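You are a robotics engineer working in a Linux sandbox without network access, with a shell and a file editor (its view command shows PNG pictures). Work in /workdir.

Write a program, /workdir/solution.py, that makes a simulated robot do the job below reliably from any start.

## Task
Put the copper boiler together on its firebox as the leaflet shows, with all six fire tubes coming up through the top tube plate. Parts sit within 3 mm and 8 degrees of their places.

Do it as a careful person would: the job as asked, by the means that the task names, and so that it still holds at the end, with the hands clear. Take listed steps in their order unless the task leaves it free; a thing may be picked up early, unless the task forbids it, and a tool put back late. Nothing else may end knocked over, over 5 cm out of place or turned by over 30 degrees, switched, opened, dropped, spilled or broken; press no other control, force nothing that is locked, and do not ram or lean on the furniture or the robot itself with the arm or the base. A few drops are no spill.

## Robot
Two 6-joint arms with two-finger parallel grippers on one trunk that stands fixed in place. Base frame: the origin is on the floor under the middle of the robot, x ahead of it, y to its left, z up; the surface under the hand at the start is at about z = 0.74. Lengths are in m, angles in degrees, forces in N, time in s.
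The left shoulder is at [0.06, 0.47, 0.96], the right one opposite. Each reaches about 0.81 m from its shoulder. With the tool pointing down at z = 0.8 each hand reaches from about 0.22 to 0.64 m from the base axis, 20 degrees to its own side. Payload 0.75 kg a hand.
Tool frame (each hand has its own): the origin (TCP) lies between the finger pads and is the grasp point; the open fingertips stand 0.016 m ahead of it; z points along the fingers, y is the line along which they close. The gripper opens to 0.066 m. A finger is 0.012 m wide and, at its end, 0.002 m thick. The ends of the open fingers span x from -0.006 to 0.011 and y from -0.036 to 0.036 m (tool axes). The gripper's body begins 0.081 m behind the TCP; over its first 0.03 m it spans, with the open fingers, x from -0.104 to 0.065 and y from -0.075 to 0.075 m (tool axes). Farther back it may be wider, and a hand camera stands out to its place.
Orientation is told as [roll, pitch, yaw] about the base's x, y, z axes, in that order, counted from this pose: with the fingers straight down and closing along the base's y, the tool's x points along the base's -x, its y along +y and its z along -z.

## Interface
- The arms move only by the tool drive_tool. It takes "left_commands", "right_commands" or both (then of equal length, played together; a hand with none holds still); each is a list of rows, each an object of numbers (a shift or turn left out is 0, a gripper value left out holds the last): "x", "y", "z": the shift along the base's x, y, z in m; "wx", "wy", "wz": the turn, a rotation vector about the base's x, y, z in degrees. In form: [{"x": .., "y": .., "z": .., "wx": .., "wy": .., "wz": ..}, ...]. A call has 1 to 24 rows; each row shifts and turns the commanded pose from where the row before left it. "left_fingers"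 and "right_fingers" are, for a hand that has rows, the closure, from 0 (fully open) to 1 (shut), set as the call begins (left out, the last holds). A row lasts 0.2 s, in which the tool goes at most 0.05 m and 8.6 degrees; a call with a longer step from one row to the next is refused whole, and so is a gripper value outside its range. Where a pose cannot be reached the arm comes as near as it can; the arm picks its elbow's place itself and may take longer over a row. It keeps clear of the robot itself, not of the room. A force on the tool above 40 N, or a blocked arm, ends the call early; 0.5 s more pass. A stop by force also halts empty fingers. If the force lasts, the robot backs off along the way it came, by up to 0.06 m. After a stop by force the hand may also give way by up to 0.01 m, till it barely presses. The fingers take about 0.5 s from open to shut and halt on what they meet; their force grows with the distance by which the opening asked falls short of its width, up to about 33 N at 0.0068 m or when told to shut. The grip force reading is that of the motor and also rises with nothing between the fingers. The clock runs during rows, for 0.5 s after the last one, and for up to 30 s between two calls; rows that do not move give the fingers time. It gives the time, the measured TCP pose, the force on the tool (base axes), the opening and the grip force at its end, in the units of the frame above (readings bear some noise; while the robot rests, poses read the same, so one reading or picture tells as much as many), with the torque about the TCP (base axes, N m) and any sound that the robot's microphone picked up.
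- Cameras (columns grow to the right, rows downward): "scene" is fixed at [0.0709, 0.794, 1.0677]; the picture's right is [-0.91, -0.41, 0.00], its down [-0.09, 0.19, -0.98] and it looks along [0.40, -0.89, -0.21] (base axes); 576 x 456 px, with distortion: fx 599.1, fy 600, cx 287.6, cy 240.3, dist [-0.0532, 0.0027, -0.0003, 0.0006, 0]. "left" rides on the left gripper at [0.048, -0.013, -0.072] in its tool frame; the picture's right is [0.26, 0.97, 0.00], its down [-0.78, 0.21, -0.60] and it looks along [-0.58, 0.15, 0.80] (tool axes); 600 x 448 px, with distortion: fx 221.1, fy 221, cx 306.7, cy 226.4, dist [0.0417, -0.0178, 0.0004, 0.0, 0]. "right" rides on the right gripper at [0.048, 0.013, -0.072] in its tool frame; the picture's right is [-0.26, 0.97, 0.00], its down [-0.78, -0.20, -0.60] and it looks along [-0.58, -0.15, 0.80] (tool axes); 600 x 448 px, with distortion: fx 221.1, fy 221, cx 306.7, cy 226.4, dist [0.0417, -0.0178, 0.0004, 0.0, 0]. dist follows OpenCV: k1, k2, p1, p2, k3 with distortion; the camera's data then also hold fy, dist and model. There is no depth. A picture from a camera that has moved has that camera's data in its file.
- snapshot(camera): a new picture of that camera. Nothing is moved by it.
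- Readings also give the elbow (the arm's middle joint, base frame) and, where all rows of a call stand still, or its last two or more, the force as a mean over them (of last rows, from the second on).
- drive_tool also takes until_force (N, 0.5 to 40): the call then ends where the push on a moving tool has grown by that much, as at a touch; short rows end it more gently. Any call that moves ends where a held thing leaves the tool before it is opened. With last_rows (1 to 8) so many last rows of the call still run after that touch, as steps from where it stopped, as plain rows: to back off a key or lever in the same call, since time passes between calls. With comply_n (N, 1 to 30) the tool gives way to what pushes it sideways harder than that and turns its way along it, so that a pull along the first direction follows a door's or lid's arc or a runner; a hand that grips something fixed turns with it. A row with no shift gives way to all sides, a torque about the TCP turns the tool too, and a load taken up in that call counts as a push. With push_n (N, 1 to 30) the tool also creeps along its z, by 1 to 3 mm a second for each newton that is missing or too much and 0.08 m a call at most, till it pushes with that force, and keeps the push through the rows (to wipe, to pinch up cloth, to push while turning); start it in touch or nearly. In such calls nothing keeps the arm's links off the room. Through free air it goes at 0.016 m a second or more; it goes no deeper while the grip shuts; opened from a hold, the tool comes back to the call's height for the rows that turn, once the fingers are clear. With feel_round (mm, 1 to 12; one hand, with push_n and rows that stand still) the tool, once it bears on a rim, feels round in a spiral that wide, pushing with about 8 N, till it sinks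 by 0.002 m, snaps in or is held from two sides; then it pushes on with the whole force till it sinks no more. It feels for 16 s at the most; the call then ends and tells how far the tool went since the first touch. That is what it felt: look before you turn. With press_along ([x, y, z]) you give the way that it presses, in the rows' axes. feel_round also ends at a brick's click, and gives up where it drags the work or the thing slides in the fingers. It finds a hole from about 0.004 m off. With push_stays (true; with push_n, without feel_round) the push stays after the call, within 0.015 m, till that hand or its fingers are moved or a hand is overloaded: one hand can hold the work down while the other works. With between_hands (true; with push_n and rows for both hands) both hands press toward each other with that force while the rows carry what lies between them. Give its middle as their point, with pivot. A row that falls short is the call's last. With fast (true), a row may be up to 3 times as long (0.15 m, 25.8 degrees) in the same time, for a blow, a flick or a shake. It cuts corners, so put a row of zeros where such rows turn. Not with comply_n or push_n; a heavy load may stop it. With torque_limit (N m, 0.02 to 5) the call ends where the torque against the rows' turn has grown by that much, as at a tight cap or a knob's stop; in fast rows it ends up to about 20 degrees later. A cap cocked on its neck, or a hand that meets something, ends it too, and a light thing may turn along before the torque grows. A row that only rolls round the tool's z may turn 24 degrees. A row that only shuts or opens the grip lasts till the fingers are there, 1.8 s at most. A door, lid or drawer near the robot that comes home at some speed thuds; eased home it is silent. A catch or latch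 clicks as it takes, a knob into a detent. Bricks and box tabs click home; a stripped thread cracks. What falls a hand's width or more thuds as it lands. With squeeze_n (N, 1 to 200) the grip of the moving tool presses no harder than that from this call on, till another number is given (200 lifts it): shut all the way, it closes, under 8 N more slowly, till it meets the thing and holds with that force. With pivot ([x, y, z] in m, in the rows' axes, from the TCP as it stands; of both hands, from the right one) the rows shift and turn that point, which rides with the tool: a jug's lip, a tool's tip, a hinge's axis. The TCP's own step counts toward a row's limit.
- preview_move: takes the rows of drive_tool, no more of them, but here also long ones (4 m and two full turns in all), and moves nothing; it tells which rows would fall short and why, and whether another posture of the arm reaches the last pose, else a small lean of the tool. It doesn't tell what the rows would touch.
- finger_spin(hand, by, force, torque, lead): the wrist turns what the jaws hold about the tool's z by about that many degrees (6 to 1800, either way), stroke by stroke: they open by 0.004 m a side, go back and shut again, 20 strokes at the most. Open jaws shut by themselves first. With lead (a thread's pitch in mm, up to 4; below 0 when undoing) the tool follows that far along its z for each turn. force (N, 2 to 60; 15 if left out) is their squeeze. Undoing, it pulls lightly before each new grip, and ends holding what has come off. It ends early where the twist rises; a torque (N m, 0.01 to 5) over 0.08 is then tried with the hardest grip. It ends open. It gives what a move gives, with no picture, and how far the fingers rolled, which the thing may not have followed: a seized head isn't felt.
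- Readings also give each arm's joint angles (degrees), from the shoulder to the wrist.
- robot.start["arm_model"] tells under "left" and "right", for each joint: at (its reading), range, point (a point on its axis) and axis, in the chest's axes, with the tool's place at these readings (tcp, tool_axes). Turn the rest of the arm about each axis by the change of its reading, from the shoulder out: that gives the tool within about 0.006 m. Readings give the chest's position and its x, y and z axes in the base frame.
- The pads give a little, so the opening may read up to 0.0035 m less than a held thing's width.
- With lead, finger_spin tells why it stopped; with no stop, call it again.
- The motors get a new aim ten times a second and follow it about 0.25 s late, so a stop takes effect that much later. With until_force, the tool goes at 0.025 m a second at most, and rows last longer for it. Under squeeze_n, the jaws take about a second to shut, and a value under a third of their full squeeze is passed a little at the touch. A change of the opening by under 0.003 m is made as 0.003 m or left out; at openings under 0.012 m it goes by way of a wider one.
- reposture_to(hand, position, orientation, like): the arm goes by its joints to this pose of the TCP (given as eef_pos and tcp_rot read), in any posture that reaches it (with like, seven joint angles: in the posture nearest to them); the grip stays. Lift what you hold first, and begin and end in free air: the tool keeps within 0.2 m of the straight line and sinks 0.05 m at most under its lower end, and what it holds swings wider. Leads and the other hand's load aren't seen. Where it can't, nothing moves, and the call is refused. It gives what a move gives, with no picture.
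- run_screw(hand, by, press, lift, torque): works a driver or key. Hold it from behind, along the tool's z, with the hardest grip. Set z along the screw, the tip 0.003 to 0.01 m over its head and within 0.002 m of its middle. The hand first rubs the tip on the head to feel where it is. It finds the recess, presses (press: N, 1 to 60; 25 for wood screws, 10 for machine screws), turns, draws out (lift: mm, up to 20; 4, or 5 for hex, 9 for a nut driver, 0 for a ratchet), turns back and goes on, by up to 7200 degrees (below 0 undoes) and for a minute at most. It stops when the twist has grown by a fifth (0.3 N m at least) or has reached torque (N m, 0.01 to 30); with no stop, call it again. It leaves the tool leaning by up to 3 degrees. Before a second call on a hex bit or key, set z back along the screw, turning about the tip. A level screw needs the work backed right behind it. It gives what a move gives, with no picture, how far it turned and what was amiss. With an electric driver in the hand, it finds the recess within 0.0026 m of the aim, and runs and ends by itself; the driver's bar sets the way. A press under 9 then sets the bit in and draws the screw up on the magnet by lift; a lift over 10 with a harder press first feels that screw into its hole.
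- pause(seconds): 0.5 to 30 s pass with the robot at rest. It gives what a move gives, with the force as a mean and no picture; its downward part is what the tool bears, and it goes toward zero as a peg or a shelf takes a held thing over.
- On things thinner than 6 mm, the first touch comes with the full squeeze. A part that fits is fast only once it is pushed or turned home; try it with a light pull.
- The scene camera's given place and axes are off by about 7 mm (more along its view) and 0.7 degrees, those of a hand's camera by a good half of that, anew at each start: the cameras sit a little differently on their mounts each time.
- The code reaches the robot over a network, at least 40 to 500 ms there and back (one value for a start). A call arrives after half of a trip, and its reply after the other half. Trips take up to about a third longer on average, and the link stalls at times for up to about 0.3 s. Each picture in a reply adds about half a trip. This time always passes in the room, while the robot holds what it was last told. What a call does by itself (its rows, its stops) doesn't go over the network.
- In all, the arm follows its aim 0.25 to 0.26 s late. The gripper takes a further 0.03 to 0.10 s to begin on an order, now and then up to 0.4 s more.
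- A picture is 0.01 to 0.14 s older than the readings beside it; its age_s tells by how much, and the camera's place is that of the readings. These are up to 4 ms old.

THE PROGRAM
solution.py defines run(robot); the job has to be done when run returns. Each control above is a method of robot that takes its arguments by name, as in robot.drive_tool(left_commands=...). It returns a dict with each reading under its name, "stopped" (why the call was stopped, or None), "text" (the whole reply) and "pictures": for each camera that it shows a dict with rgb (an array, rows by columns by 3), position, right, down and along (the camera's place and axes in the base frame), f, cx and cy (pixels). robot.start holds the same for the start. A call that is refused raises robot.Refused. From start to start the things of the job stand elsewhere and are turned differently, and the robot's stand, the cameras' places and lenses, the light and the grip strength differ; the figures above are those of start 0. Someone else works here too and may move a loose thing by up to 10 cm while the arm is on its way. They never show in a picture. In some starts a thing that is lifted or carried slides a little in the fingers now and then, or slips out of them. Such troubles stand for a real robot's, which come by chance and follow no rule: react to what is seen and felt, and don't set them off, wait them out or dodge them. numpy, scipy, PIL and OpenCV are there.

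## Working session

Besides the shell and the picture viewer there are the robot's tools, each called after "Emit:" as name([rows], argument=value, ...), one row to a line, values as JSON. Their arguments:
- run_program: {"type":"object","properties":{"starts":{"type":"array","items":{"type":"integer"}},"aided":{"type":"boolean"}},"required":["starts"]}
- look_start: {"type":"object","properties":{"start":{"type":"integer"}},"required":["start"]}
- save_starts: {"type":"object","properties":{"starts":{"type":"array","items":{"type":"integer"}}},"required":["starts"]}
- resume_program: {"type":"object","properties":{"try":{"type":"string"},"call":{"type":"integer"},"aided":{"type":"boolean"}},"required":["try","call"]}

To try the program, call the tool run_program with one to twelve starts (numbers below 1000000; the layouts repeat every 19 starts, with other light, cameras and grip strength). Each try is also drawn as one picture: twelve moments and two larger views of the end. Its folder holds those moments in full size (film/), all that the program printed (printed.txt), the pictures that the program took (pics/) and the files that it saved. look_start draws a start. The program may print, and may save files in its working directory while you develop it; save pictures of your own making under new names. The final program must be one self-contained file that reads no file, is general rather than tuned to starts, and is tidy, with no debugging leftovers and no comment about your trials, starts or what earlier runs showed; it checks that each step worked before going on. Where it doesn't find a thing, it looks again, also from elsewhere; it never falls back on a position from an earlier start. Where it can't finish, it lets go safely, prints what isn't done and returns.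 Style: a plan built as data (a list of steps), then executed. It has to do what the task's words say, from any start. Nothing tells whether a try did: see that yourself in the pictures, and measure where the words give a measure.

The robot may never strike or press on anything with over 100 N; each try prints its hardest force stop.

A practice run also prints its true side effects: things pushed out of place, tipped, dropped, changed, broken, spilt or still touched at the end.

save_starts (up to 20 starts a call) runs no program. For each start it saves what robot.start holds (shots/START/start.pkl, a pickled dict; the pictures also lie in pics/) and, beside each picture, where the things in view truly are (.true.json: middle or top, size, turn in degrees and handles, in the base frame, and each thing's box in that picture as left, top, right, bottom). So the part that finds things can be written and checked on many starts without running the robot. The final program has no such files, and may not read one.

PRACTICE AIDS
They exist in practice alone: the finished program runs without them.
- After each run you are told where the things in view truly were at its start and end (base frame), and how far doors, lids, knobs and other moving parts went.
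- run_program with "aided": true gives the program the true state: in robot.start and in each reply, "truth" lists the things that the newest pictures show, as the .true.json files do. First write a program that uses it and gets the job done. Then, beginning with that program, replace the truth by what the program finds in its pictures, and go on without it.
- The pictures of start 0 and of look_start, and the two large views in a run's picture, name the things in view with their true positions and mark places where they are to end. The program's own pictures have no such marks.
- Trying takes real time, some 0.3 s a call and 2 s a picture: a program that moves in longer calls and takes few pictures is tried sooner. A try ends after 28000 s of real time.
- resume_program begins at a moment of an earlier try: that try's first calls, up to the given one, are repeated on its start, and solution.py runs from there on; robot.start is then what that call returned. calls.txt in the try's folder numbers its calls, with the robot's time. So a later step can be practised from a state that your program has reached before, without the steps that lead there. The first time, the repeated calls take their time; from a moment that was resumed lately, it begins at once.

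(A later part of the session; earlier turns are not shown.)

View /workdir/v/f104.png

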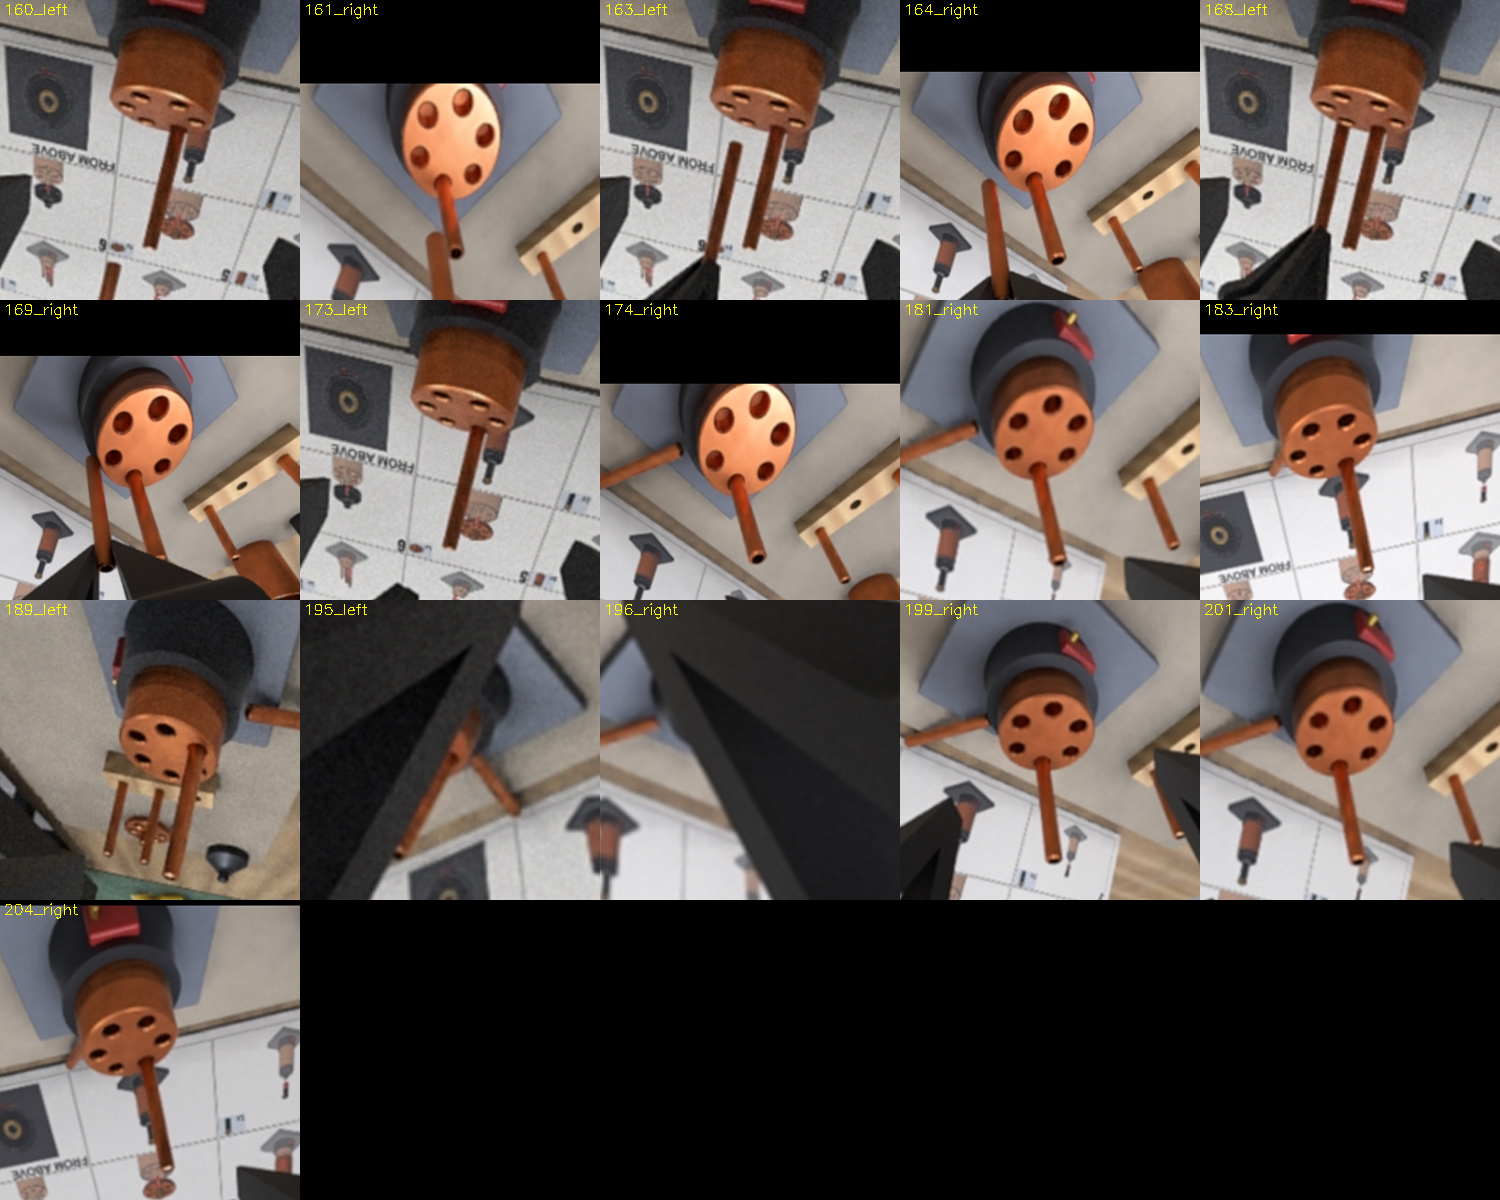

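```bash
cd /workdir; python3 - <<'EOF'
import cv2,numpy as np
n=['152_right','160_left','161_right','163_left','164_right','168_left','169_right','147_right']
ims=[cv2.imread(f'runs/024_start104/pics/{x}.png') for x in n]
for i,x in zip(ims,n): cv2.putText(i,x,(3,14),0,.6,(0,255,255),2)
ims=[ims[7],ims[0],ims[1],ims[2],ims[3],ims[4],ims[5],ims[6]]
cv2.imwrite('v/g104.png',np.vstack([np.hstack(ims[i:i+2]) for i in range(0,8,2)]))
EOF
ls dev dev/src; cat dev/mk.sh; cat dev/lib.py; cat dev/L.sh; wc -l dev/src/*
```

```text
dev:
L.sh
a1.py
a2.py
a3.py
a4.py
built.py
c1.py
c2.py
c3.py
c9.py
cal.py
cal2.py
d1.py
d2.py
d3.py
d4.py
e1.py
e2.py
e3.py
e4.py
e5.py
e6.py
ed.py
explib.py
f1.py
f2.py
f3.py
fits0.pkl
fits1.pkl
g0.py
g1.py
harness.py
lib.py
lifts.pkl
mk.sh
mount6.pkl
p1.py
q.py
s1.py
s2.py
sh.py
src
src_017
src_019
src_old
src_pre
t1.py
t2.py
t3.py
t4.py
t5.py
t6.py
t7.py
t8.py
t9.py
vis0.py
x1.py
x2.py
x3.py
x4.py
x5.py
x6.py
x7.py
x8.py
y1.py
y2.py
y3.py
y4.py
y5.py
y6.py
y7.py
y8.py
y9.py
z1.py

dev/src:
1_geometry.py
2_shapes.py
3_world.py
4_vision.py
5_rig.py
6_moves.py
7_eyes.py
8_job.py
#!/bin/bash
# mk.sh            -> final build ; mk.sh dev [extra.py] -> with harness
cd /workdir/dev
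if [ "$1" = dev ]; then cat src/*.py harness.py $2 > ../solution.py; else cat src/*.py > ../solution.py; fi
python3 -m py_compile ../solution.py
import glob,pickle,sys,time,os
def load(*skip):
    src=''.join(open(f).read() for f in sorted(glob.glob('/workdir/dev/src/*.py')))
    open('/workdir/dev/built.py','w').write(src)
load()
from built import *
import built
np.set_printoptions(precision=2,suppress=True,linewidth=200,sign=' ',floatmode='fixed')
def camT(p):
    T=np.eye(4);U,_,V=np.linalg.svd(np.array([p['right'],p['down'],p['along']]).T);T[:3,:3]=U@V;T[:3,3]=np.array(p['position'])*1000;return T
def toolT(r,h):
    T=np.eye(4);T[:3,:3]=Rotation.from_euler('xyz',r[h+'_tcp_rot'],degrees=True).as_matrix();T=T@DOWN;T[:3,3]=np.array(r[h+'_eef_pos'])*1000;return T
def canvas(rgb,S,gamma=.75):
    return cv2.resize((255*(rgb[:,:,::-1]/255.)**gamma).astype(np.uint8),None,fx=S,fy=S,interpolation=cv2.INTER_CUBIC)
def dots(im,view,T,edges,S,col=None):
    if len(edges.points)==0: return
    u,n,_=view.trace(T,edges);off,c=view.nearest_edges(u,n,edges.colours,2)
    for p,o,w in zip(u,off,c):
        cv2.circle(im,tuple(((p+.5)*S*8-4).astype(int)),8,col or ((0,255,0) if w>.3 and abs(o)<1 else (255,0,255)),-1,cv2.LINE_AA,3)
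def shade(im,view,bodies,S,step=2):
    g=np.stack(np.meshgrid(np.arange(0,600,step),np.arange(0,448,step)),-1).reshape(-1,2).astype(float)
    P=np.c_[(g-view.centre)/view.focal,np.ones(len(g))]
    for _ in range(15): P[:,:2]+=(g-view.project(P))/view.focal
    t,c=cast(bodies,P);m=cv2.resize((c==COLOURS.index('robot')).reshape(-1,600//step).astype(np.uint8),im.shape[1::-1],interpolation=cv2.INTER_NEAREST)
    cv2.drawContours(im,cv2.findContours(m,cv2.RETR_LIST,cv2.CHAIN_APPROX_NONE)[0],-1,(0,255,255),1)
import copy
class FAKE: start=pickle.load(open('/workdir/shots/0/start.pkl','rb'))
KINDS={k.label:k for k in (RACKS,FIREBOX,TUBE,SHELL,PLATE,HOOD,FUNNEL)}
def rec(run):
    d=glob.glob('/workdir/runs/%s'%run) or glob.glob('/workdir/runs/%s*'%run);assert len(d)==1,d
    return pickle.load(open(d[0]+'/rec.pkl','rb'))
def rig_at(L):
    rig=Rig(FAKE);rig.world.__dict__.update(copy.deepcopy(L['world']));rig.opening=dict(L['opening']);rig.held=dict(L['held'])
    rig.kinds={n:KINDS[l] for n,l in L['names'].items()};rig.world.cov=rig.world.cov.astype(float)
    return rig
def pic_of(L): return {**L['pic'],'rgb':cv2.imdecode(L['pic']['rgb'],1)}
def show(L,S=3,size=420,pad=14,names=None,full=False):
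    rig=rig_at(L);p=pic_of(L);v=View(p);im=canvas(p['rgb'],S);U=[];txt=[]
    last={s[0]:s for s in L['seen']}
    for n,s in last.items():
        if s[1] is None or n not in rig.kinds: continue
        C=inv(rig.world.pose(L['hand']+' camera'))
        if 'firebox' in last and last['firebox'][1]: C=last['firebox'][3]@inv(rig.world.pose('firebox'))
        oth=[(sh,C@at) for sh,at in rig.bodies(without=[n,L['hand']])]+([(gripper_shape(L['hand'],round(rig.opening[L['hand']])),inv(rig.world.local[L['hand']+' camera']))] if L['hand']!='scene' else [])
        e=outline(v,rig.kinds[n].shape,s[3],oth);dots(im,v,s[3],e,S);txt.append('%s %.2f/%d'%(n[:5]+n[-1],s[1],s[2]))
        if n not in ('firebox','racks') or len(last)<=2: U.append(v.project(carry(s[3],rig.kinds[n].shape.cloud if n!='firebox' else [[0,0,0],[0,0,120]])))
    if U and not full:
        U=np.clip(np.vstack(U),0,(600,448));c=(U.min(0)+U.max(0))/2;r=int(max(60,(U.max(0)-U.min(0)).max()/2+pad)*S)
        im=cv2.getRectSubPix(im,(2*r,2*r),tuple(map(float,c*S)))
    im=cv2.resize(im,(size,size*im.shape[0]//im.shape[1]),interpolation=cv2.INTER_AREA)
    H=size*3//4 if full else size;im=im[:H];im=cv2.copyMakeBorder(im,0,H-im.shape[0],0,0,0)
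    for i,t in enumerate(['%d %s'%(L['n'],L['hand'])]+txt): cv2.putText(im,t,(3,14+14*i),0,.45,(0,255,255),1,cv2.LINE_AA)
    return im
def sheet(ims,cols,name='a'):
    ims=ims+[ims[0]*0]*(-len(ims)%cols);cv2.imwrite('/workdir/v/%s.png'%name,np.vstack([np.hstack(ims[i:i+cols]) for i in range(0,len(ims),cols)]))
def rig_end(R):
    rig=Rig(FAKE);rig.world.__dict__.update(copy.deepcopy(R['world']));r=R['calls'][-1][3];rig.opening={h:1000*r[h+'_opening'] for h in HANDS};rig.kinds={n:KINDS[l] for n,l in R['kinds'].items()};return rig
def job_at(run,n):
    R=rec(run);m=R['marks'][min(R['marks'],key=lambda k:abs(k-n))]
    job=Job(FAKE);job.world.__dict__.update(copy.deepcopy(m['world']));job.rig.__dict__.update(copy.deepcopy(m['rig']));job.rig.kinds.update({n:KINDS[l] for n,l in m['kinds'].items()});job.fitted.update(m['fitted'])
    for h in HANDS: job.rig.views[h]=View(pic_of([L for L in R['looks'] if L['hand']==h][0]))
    return job
#!/bin/bash
awk -F'[][]' -v a=$2 -v b=$3 '$2>=a && $2<=b' /workdir/runs/$1/lines.txt | grep -v "${4:-zzzz}" | cut -c1-170
  104 dev/src/1_geometry.py
  227 dev/src/2_shapes.py
  188 dev/src/3_world.py
  259 dev/src/4_vision.py
  312 dev/src/5_rig.py
  295 dev/src/6_moves.py
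  139 dev/src/7_eyes.py
  271 dev/src/8_job.py
 1795 total
```

View /workdir/v/g104.png

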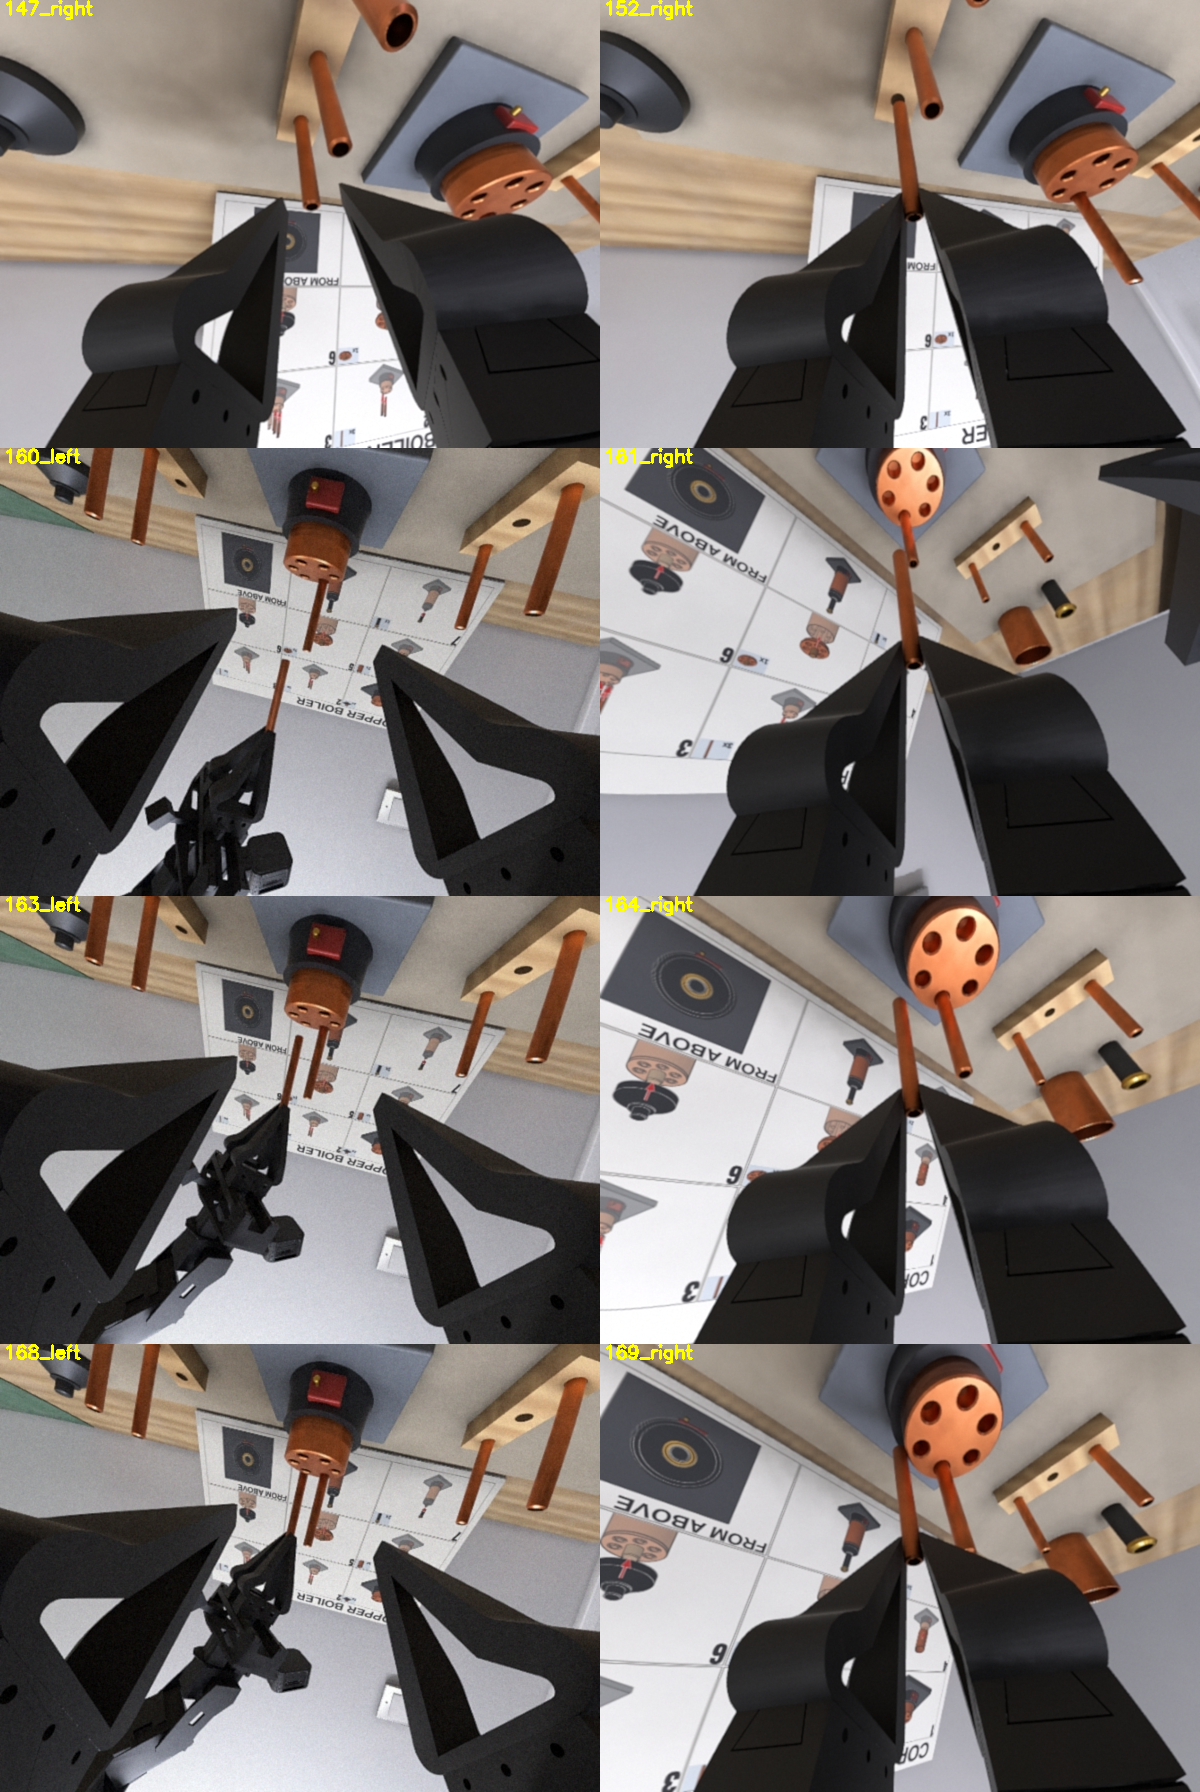

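```bash
cd /workdir; cp solution.py dev/final_024.py; cp -r dev/src dev/src_024; cat dev/src/3_world.py dev/src/4_vision.py
```

```text
# ---------------------------------------------------------------- the arms' geometry

SHOULDER = {hand: np.array([60, 470 * SIDE[hand], 960]) for hand in HANDS}
LINKS = ((0, 0, 0), (0, 0, 0), (59.55, 0, 300), (0, 0, 300), (0, 0, 0), (0, 0, 0))
WRIST_TO_TCP = 200
FULL_OPENING = 66
ARM_WEIGHTS = np.array([7.5, 9.5, 4.9])     # N, lumped at the elbow, the wrist and the tool
SHOULDER_TORQUE = 11.8                      # N m
LOWEST = np.array([-165, -95, 22, -140, 14, -168]) * DEG     # the joint ranges that are used
HIGHEST = np.array([165, 66, 160, 140, 120, 168]) * DEG
SAGS = ((0, 1), (1, 1), (2, 1), (1, 2), (2, 2), (2, 3), (2, 4))     # (point, joint)


def forward(hand, q):
    """The tool's pose at these joint angles, and each joint's twist in the base frame."""
    T, axes, points = pose(SHOULDER[hand]), [], []
    along = -SIDE[hand] * Z
    for link, axis, angle in zip(LINKS, (along, Y, Y, along, Y, along), q):
        T = T @ pose(link, axis * angle)
        axes.append(T[:3, :3] @ axis)
        points.append(T[:3, 3])
    return T @ pose(WRIST_TO_TCP * Z), np.c_[np.cross(points, axes), axes].T


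def backward(hand, T):
    """The joint angles, with the elbow up, that give the tool this pose, or None."""
    x, y, z = T[:3, 3] - WRIST_TO_TCP * T[:3, 2] - SHOULDER[hand]
    upper, fore, crank = norm(LINKS[2]), LINKS[3][2], np.arctan2(LINKS[2][0], LINKS[2][2])
    cosine = (x * x + y * y + z * z - upper ** 2 - fore ** 2) / (2 * upper * fore)
    if abs(cosine) > 1:
        return None
    waist, bend = np.arctan2(y, x), np.arccos(cosine)
    lean = np.arctan2(np.hypot(x, y), z) - np.arctan2(fore * np.sin(bend), upper + fore * cosine)
    R = (turned(Z, waist) @ turned(Y, lean + bend))[:3, :3].T @ T[:3, :3]
    sign = -SIDE[hand]
    return np.array([sign * waist, lean - crank, bend + crank, sign * np.arctan2(R[1, 2], R[0, 2]),
                     np.arccos(np.clip(R[2, 2], -1, 1)), sign * np.arctan2(R[2, 1], -R[2, 0])])


def strain(q):
    """How awkward a posture is: 0 for an easy one, infinite outside the ranges."""
    if q is None or (q < LOWEST).any() or (q > HIGHEST).any():
        return np.inf
    elbow, wrist = max(0, 50 - q[2] / DEG) / 15, max(0, 35 - q[4] / DEG) / 12
    return elbow ** 2 + wrist ** 2 + .3 * q[3] ** 2


def elbow_pose(hand, q):
    return pose(SHOULDER[hand], -SIDE[hand] * Z * q[0]) @ turned(Y, q[1]) @ pose(LINKS[2], Y * q[2])


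def arm_at(hand, T, opening=FULL_OPENING):
    """The bodies of the gripper and of the forearm, with the tool at T."""
    q = backward(hand, T)
    forearm = [] if q is None else [(FOREARM, elbow_pose(hand, q))]
    return [(gripper_shape(hand, round(opening)), T)] + forearm


def levers(hand, q):
    """For the elbow, the wrist and the tool: their lever (m) about each joint under gravity."""
    T, twists = forward(hand, q)
    points = np.array([elbow_pose(hand, q)[:3, 3], T[:3, 3] - WRIST_TO_TCP * T[:3, 2], T[:3, 3]])
    return -(twists[2] + points[:, 1:2] * twists[3] - points[:, :1] * twists[4]) / 1000


def can_lift(hand, T, weight):
    """Whether the shoulder is strong enough to raise the arm with this load from a tool pose."""
    return levers(hand, backward(hand, T))[:, 1] @ (ARM_WEIGHTS + weight * Z) < SHOULDER_TORQUE


def flaw_effects(hand, q):
    """How far each flaw of an arm turns each joint: offsets, sag of its own, sag under a load."""
    lever, one = levers(hand, q), np.eye(6)
    sags = [one[joint] * lever[point, joint] for point, joint in SAGS]
    return np.vstack([one, sags, (one * lever[2])[1:5]]).T


# ---------------------------------------------------------------- what is where

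FLAW_SPREAD = np.r_[[2] * 6, [2] * len(SAGS), [0] * 4] * DEG
LOAD = slice(13, 17)        # the flaws that come with a load
WANDER = spread(.5, .15)    # what the flaws leave unexplained of the tool's pose
WANDER_RANGE = 150          # the travel over which that changes


class World:
    """A tree of frames under the base and the two arms, with one covariance for all errors."""

    def __init__(self):
        self.cov = np.zeros((0, 0))
        self.slot, self.parent, self.local = {}, {}, {}
        self.joints, self.flaws = {}, {}

    def _reserve(self, name, sigma):
        if name not in self.slot:
            self.slot[name] = slice(len(self.cov), len(self.cov) + len(sigma))
            self.cov = np.pad(self.cov, (0, len(sigma)))
        self._forget(self.slot[name], sigma)

    def _forget(self, slot, sigma):
        self.cov[slot] = self.cov[:, slot] = 0
        self.cov[slot, slot] = np.diag(sigma ** 2)

    def add_arm(self, hand, q, mount):
        self._reserve(hand, FLAW_SPREAD)
        self.joints[hand], self.flaws[hand] = q, np.zeros(len(FLAW_SPREAD))
        self.put(hand + " tool", hand, pose(), WANDER)
        self.put(hand + " camera", hand + " tool", mount, spread(4, .45))

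    def put(self, name, parent, local, sigma):
        """Sets a frame anew, at this pose in its parent."""
        self._reserve(name, sigma)
        self.parent[name], self.local[name] = parent, local

    def frame(self, name):
        """A frame's pose, and its twist in the base frame for each error."""
        J = np.zeros((6, len(self.cov)))
        if name is None:
            return pose(), J
        if name in HANDS:
            effects = flaw_effects(name, self.joints[name])
            T, twists = forward(name, self.joints[name] + effects @ self.flaws[name])
            J[:, self.slot[name]] = twists @ effects
            return T, J
        T, J = self.frame(self.parent[name])
        T = T @ self.local[name]
        J[:, self.slot[name]] = adjoint(T)
        return T, J

    def pose(self, name):
        return self.frame(name)[0]

    def relative(self, name, base):
        """One frame's pose in another, and its twist there, in its own axes, for each error."""
        (A, J), (B, K) = self.frame(name), self.frame(base)
        return inv(B) @ A, adjoint(inv(A)) @ (J - K)

    def tool_at(self, hand, q):
        """Where the tool truly is when the joints read q."""
        true = q + flaw_effects(hand, q) @ self.flaws[hand]
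        return forward(hand, true)[0] @ self.local[hand + " tool"]

    def joints_for(self, hand, T):
        """What the joints must read for the tool to be at T, or None."""
        true = backward(hand, T @ inv(self.local[hand + " tool"]))
        if true is None:
            return None
        return true - flaw_effects(hand, true - self.flaws[hand][:6]) @ self.flaws[hand]

    def arm_moved(self, hand, q):
        shift, turn = between(forward(hand, self.joints[hand])[0], forward(hand, q)[0])
        kept = np.exp(-(norm(shift) + 150 * norm(turn)) / WANDER_RANGE)
        tool = hand + " tool"
        slot = self.slot[tool]
        self.joints[hand], self.local[tool] = q, blend(pose(), self.local[tool], kept)
        self.cov[slot] *= kept
        self.cov[:, slot] *= kept
        self.cov[slot, slot] += np.diag((1 - kept ** 2) * WANDER ** 2)

    def load_changed(self, hand, degrees_per_m):
        self.flaws[hand][LOAD] = 0
        start = self.slot[hand].start
        self._forget(slice(start + LOAD.start, start + LOAD.stop), np.full(4, degrees_per_m * DEG))

    def attach(self, name, parent, offset=np.eye(4)):
        """From now on the frame moves with this parent. It may be laid anew in its body."""
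        T, rows = self.relative(name, parent)
        self.parent[name], self.local[name] = parent, T @ offset
        change = np.eye(len(self.cov))
        change[self.slot[name]] = adjoint(inv(offset)) @ rows
        self.cov = change @ self.cov @ change.T

    def loosen(self, name, cov):
        self.cov[self.slot[name], self.slot[name]] += cov

    def correct(self, H, information, pull):
        """Takes in a measurement of the twist H x, given in information form."""
        gain = self.cov @ H.T @ inv(np.eye(len(H)) + information @ H @ self.cov @ H.T)
        error = gain @ pull
        self.cov -= gain @ information @ H @ self.cov
        self.cov = (self.cov + self.cov.T) / 2
        for name, slot in self.slot.items():
            if name in HANDS:
                self.flaws[name] += error[slot]
            else:
                self.local[name] = self.local[name] @ twisted(error[slot])


# ---------------------------------------------------------------- matching outlines to pictures

Edges = namedtuple("Edges", "points directions outward colours")
Match = namedtuple("Match", "twist information pull quality count")
EDGE_NOISE = .35    # px, of one point on an edge
EDGE_SWELL = .25    # px, by which blur makes a whole thing look fatter or thinner
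SHAPE_ERROR = .13   # mm, by which the shapes are off
PICTURE_NOISE = spread((.0005, .0005, .005), .1)    # of a match; the shift is a share of the range
GLARE = np.log(235)
SEARCH_RANGE = (222, 520)   # how far from the middle of the board things are searched for


def keep(edges, chosen):
    return Edges(*(column[chosen] for column in edges))


def likeness(inside, outside, colours):
    """From 0 to 1, how much two log colours look like the edge of a thing of this colour."""
    glare = (colours == COLOURS.index("copper")) * (inside[..., 0] > GLARE)
    fall = inside - outside
    return np.clip((fall * CONTRASTS[colours]).sum(-1) + 2 * glare * fall[..., 0], 0, 1)


class View:
    """A picture with its lens. Points are in the camera's frame: right, down, along."""

    def __init__(self, picture):
        self.focal = np.array([picture["f"], picture["fy"]])
        self.centre = np.array([picture["cx"], picture["cy"]])
        self.lens = picture["dist"]
        self.rgb = cv2.GaussianBlur(picture["rgb"].astype(np.float32), (0, 0), .6)
        self.log = np.log(self.rgb + 8)
        self.size = np.array(self.rgb.shape[1::-1])

    def project(self, points):
        flat = points[..., :2] / np.maximum(points[..., 2:], 1e-3)
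        r2 = np.minimum((flat ** 2).sum(-1, keepdims=True), 3.6)
        skew = np.array([self.lens[3], self.lens[2]])
        stretch = 1 + self.lens[0] * r2 + self.lens[1] * r2 ** 2 + 2 * (flat @ skew)[..., None]
        return (flat * stretch + skew * r2) * self.focal + self.centre

    def rays(self, pixels):
        points = np.c_[(pixels - self.centre) / self.focal, np.ones(len(pixels))]
        for _ in range(6):
            points[:, :2] += (pixels - self.project(points)) / self.focal
        return points

    def shows(self, points):
        pixels = self.project(points)
        return (points[..., 2] > 15) & (pixels > 4).all(-1) & (pixels < self.size - 5).all(-1)

    @staticmethod
    def sample(image, pixels):
        return cv2.remap(image, pixels.astype(np.float32), None, cv2.INTER_LINEAR,
                         borderMode=cv2.BORDER_REPLICATE)

    def trace(self, T, edges):
        """The pixels of edges at pose T, their outward normals and the outward motion per twist."""
        points = carry(T, edges.points)
        pixels = self.project(points)
        flow = np.stack([(self.project(points + .01 * axis) - pixels) * 100
                         for axis in T[:3, :3].T], -1)
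        normals = unit(np.einsum("nij,nj->ni", flow, edges.directions)[:, ::-1] * (-1, 1))
        motion = np.einsum("ni,nij->nj", normals, flow)
        sign = np.sign((motion * edges.outward).sum(1))[:, None]
        return pixels, sign * normals, sign * np.c_[motion, np.cross(edges.points, motion)]

    def contrast(self, pixels, step, colours):
        """From 0 to 1, how much each pixel looks like the edge of a thing of its colour."""
        inside, outside = self.sample(self.log, pixels - step), self.sample(self.log, pixels + step)
        return likeness(inside, outside, colours)

    def nearest_edges(self, pixels, normals, colours, reach):
        """How far along each normal the likeliest edge lies, and how clear it is."""
        offsets = np.arange(-reach - 3, reach + 3.01, .5)
        line = pixels[:, None] + offsets[:, None] * normals[:, None]
        across = normals[:, None, ::-1] * (-1, 1)
        rgb = np.mean([self.sample(self.rgb, line + k * across) for k in (-1, 0, 1)], 0)
        log, offsets = np.log(rgb + 8), offsets[6:-6]
        slope = norm(rgb[:, 7:-5] - rgb[:, 5:-7], axis=2)
        clear = likeness(log[:, 2:-10], log[:, 10:-2], colours[:, None])
        clear[:, [0, -1]] = 0
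        clear[:, 1:-1] *= (slope[:, 1:-1] >= slope[:, :-2]) & (slope[:, 1:-1] > slope[:, 2:])
        merit = clear * np.sqrt(slope) * np.exp(-.5 * (offsets / (.6 * reach)) ** 2)
        rows, best = np.arange(len(pixels)), np.clip(merit.argmax(1), 1, len(offsets) - 2)
        a, b, c = (slope[rows, best + k] for k in (-1, 0, 1))
        peak = .25 * np.clip((a - c) / np.minimum(a - 2 * b + c, -1e-6), -1, 1)
        return offsets[best] + peak, clear[rows, best]


def cast(bodies, points):
    """The range and the colour of what the camera sees toward each point among (shape, pose)s."""
    rays = unit(points)
    reach, colour = np.full(len(rays), np.inf), np.full(len(rays), -1)
    for shape, T in bodies:
        middle = carry(T, shape.middle)
        near = np.flatnonzero(middle @ middle - (rays @ middle) ** 2 < shape.radius ** 2)
        for solid in shape.solids if len(near) else ():
            t = solid.hit(-T[:3, 3] @ T[:3, :3], rays[near] @ T[:3, :3])
            first = t < reach[near]
            reach[near[first]], colour[near[first]] = t[first], solid.colour
    return reach, colour


def outline(view, shape, T, others):
    """The edges of a shape at pose T that the camera sees against something of another colour."""
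    bodies, eye = others + [(shape, T)], -T[:3, 3] @ T[:3, :3]

    def beside(edges, pixels):
        """How far behind the edges, and in what colour, the scene lies so many pixels outside."""
        ranges = norm(edges.points - eye, axis=1)
        offset = edges.outward * ranges[:, None] * pixels / view.focal[0]
        reach, colour = cast(bodies, carry(T, edges.points + offset))
        return reach - ranges, colour

    rows = []
    for solid in shape.solids:
        if solid.traced:
            points, directions = solid.edges(eye)
            across = unit(np.cross(points - eye, directions))
            rows += [(points, directions, side * across, np.full(len(points), solid.colour))
                     for side in (1, -1)]
    edges = Edges(*stacked(rows))
    edges = keep(edges, view.shows(carry(T, edges.points)))
    for pixels in (.2, 2):
        behind, colour = beside(edges, -pixels)
        edges = keep(edges, (colour == edges.colours) & (abs(behind) < 6 + 6 * pixels))
        behind, colour = beside(edges, pixels)
        edges = keep(edges, (colour != edges.colours) & (colour != COLOURS.index("robot"))
                     & (behind > -4 - 3 * pixels))
    if shape.marks:
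        marks = Edges(*shape.marks)
        marks = marks._replace(outward=unit(marks.outward))
        marks = keep(marks, view.shows(carry(T, marks.points)))
        for pixels in (-2, 2):
            marks = keep(marks, abs(beside(marks, pixels)[0]) < 4)
        edges = Edges(*stacked([edges, marks]))
    return edges


def rough_guesses(view, T, edges, root):
    """The few twists, in units of their spread, that put the outline on the most contrast."""
    _, normals, motion = view.trace(T, edges)
    doubt = np.sqrt(np.mean(((motion @ root) ** 2).sum(1)))
    if doubt < 1.5:
        return np.zeros((1, 6))
    some = np.linspace(0, len(normals) - 1, min(len(normals), 150)).astype(int)
    random, guesses = np.random.default_rng(0), np.zeros((1, 6))
    rounds = ((1.3, int(min(4000, 150 * doubt)), 40), (.35, 25, 12), (.12, 25, 3))
    for scatter, children, kept in rounds:
        brood = guesses.repeat(children, 0)
        guesses = np.vstack([guesses, brood + scatter * random.normal(size=brood.shape)])
        twists = guesses @ root.T
        turns = Rotation.from_rotvec(twists[:, 3:]).as_matrix()
        points = edges.points[some] @ turns.transpose(0, 2, 1) + twists[:, None, :3]
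        step = normals[some] * np.clip(.25 * scatter * doubt, 2, 4)
        score = view.contrast(view.project(carry(T, points)), step, edges.colours[some]).mean(1)
        guesses = guesses[np.argsort(.004 * (guesses ** 2).sum(1) - score)[:kept]]
    return guesses


def settle(view, T, edges, root, guess, reaches):
    """Pulls an outline onto the picture's edges. Gives the new guess and the match."""
    state = np.r_[guess, 0]
    error = SHAPE_ERROR * view.focal[0] / norm(carry(T, edges.points.mean(0)))
    noise = np.hypot(EDGE_NOISE, error)
    swell = np.full(len(edges.points), np.hypot(EDGE_SWELL, error))
    for reach in reaches:
        pixels, normals, _ = view.trace(T @ twisted(root @ state[:6]), edges)
        offsets, clear = view.nearest_edges(pixels, normals, edges.colours, reach)
        found = pixels + offsets[:, None] * normals
        for _ in range(3):
            pixels, _, motion = view.trace(T @ twisted(root @ state[:6]), edges)
            miss = ((found - pixels) * normals).sum(1) - swell * state[6]
            weight = clear / (1 + (miss / (.25 * reach)) ** 2) ** 2 / noise ** 2
            A = np.c_[motion @ root, swell]
            step = solve(A.T * weight @ A + np.eye(7), A.T @ (weight * miss) - state)
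            before, state = state, state + step
    A = np.c_[motion, swell]
    information = A.T * weight @ A + np.diag([0] * 6 + [1])
    pull = A.T @ (weight * (miss + A @ np.r_[root @ before[:6], before[6]]))
    shared = information[:6, 6] / information[6, 6]
    quality = np.mean((clear > .3) & (abs(miss) < max(1, 2.6 * noise)))
    return state[:6], Match(root @ state[:6],
                            information[:6, :6] - np.outer(shared, information[6, :6]),
                            pull[:6] - shared * pull[6], quality, len(miss))


def match(view, T, cov, edges_at):
    """Matches a body expected at pose T, with this covariance of its twist. None if hidden."""
    root, edges = cov_root(cov), edges_at(T)
    if len(edges.points) < 12:
        return None
    tries = [settle(view, T, edges, root, guess, (5, 3, 2))
             for guess in rough_guesses(view, T, edges, root)]
    guess, best = max(tries, key=lambda tried: tried[1].quality - .004 * tried[0] @ tried[0])
    edges = edges_at(T @ twisted(best.twist))
    if len(edges.points) < 12:
        return None
    return settle(view, T, edges, root, guess, (3, 2, 2))[1]


def is_convincing(view, shape, T, found):
    """Whether a match at pose T covers most of a shape, and fills it with the right colour."""
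    edges = outline(view, shape, T, [])
    if not found or found.quality < .66 or not 12 < len(edges.points) < found.count / .6:
        return False
    pixels, normals, _ = view.trace(T, edges)
    inside = view.sample(view.log, (pixels - 2 * normals)[None])[0]
    pale = inside.mean(1) > np.percentile(view.log.mean(2), 70) - .5
    grey = (inside[:, 0] - inside[:, 1] < .22) & (inside[:, 0] < GLARE)
    black, copper = (edges.colours == COLOURS.index(colour) for colour in ("black", "copper"))
    return np.mean(black & pale | copper & grey) < .3


def resting_poses(kind):
    """The ways that a thing can rest on a level surface: first standing, then on its side."""
    half = min(kind.period / 2, 45 * DEG)
    yield [turned(Z, turn) for turn in np.arange(-half, half + .01, 15 * DEG)]
    if kind.rolls:
        lying = pose(Z * kind.shape.cloud[:, 0].max(), Y * np.pi / 2)
        turns = range(0, 180 if kind.reversible else 360, 12)
        yield [turned(Z, turn * DEG) @ lying for turn in turns]


def sweep(view, surface, shape, rests, known):
    """Slides a shape over a level surface in the picture. Gives its likeliest poses there.

    The known things hide what lies behind them, and their own edges don't count.
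    """
    pixels = np.mgrid[0:view.size[1]:3, 0:view.size[0]:3][::-1].transpose(1, 2, 0)
    rays = unit(view.rays(pixels.reshape(-1, 2)))
    eye, level = inv(surface)[:3, 3], rays @ surface[:3, :3]
    reach, colour = cast(known, rays)
    height = eye[2] + np.minimum(reach, 5000) * level[:, 2]
    free = (level[:, 2] < -.1) & (height < np.where(colour == COLOURS.index("plain"), 80, 8))
    mask = cv2.resize(free.reshape(pixels.shape[:2]).astype(np.float32), None, fx=3, fy=3)
    options = []
    for rest in rests:
        middle = carry(rest, shape.middle)
        spots = eye - middle + level[free] * (middle[2] - eye[2]) / level[free, 2:]
        spots = spots[(abs(spots[:, :2]) < SEARCH_RANGE).all(1)
                      & (norm(spots - eye, axis=1) < 2.1 * view.focal[0])]
        cells, members = np.unique(np.round(spots / 90), axis=0, return_inverse=True)
        for group in (spots[members.ravel() == cell] for cell in range(len(cells))):
            T = surface @ pose(group.mean(0)) @ rest
            edges = outline(view, shape, T, [])
            if len(edges.points) >= 12:
                edges = keep(edges, slice(None, None, 1 + len(edges.points) // 60))
                step = 3 * view.trace(T, edges)[1]
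                shifts = (group - group.mean(0)) @ surface[:3, :3].T
                at = view.project(carry(T, edges.points) + shifts[:, None])
                contrast = view.contrast(at, step, edges.colours)
                score = (contrast * view.sample(mask, at - step)).mean(1)
                options.append((score.max(), pose(group[score.argmax()]) @ rest))
    options.sort(key=lambda option: -option[0])
    return [T for score, T in options[:6] if score > max(.15, .6 * options[0][0])]
```

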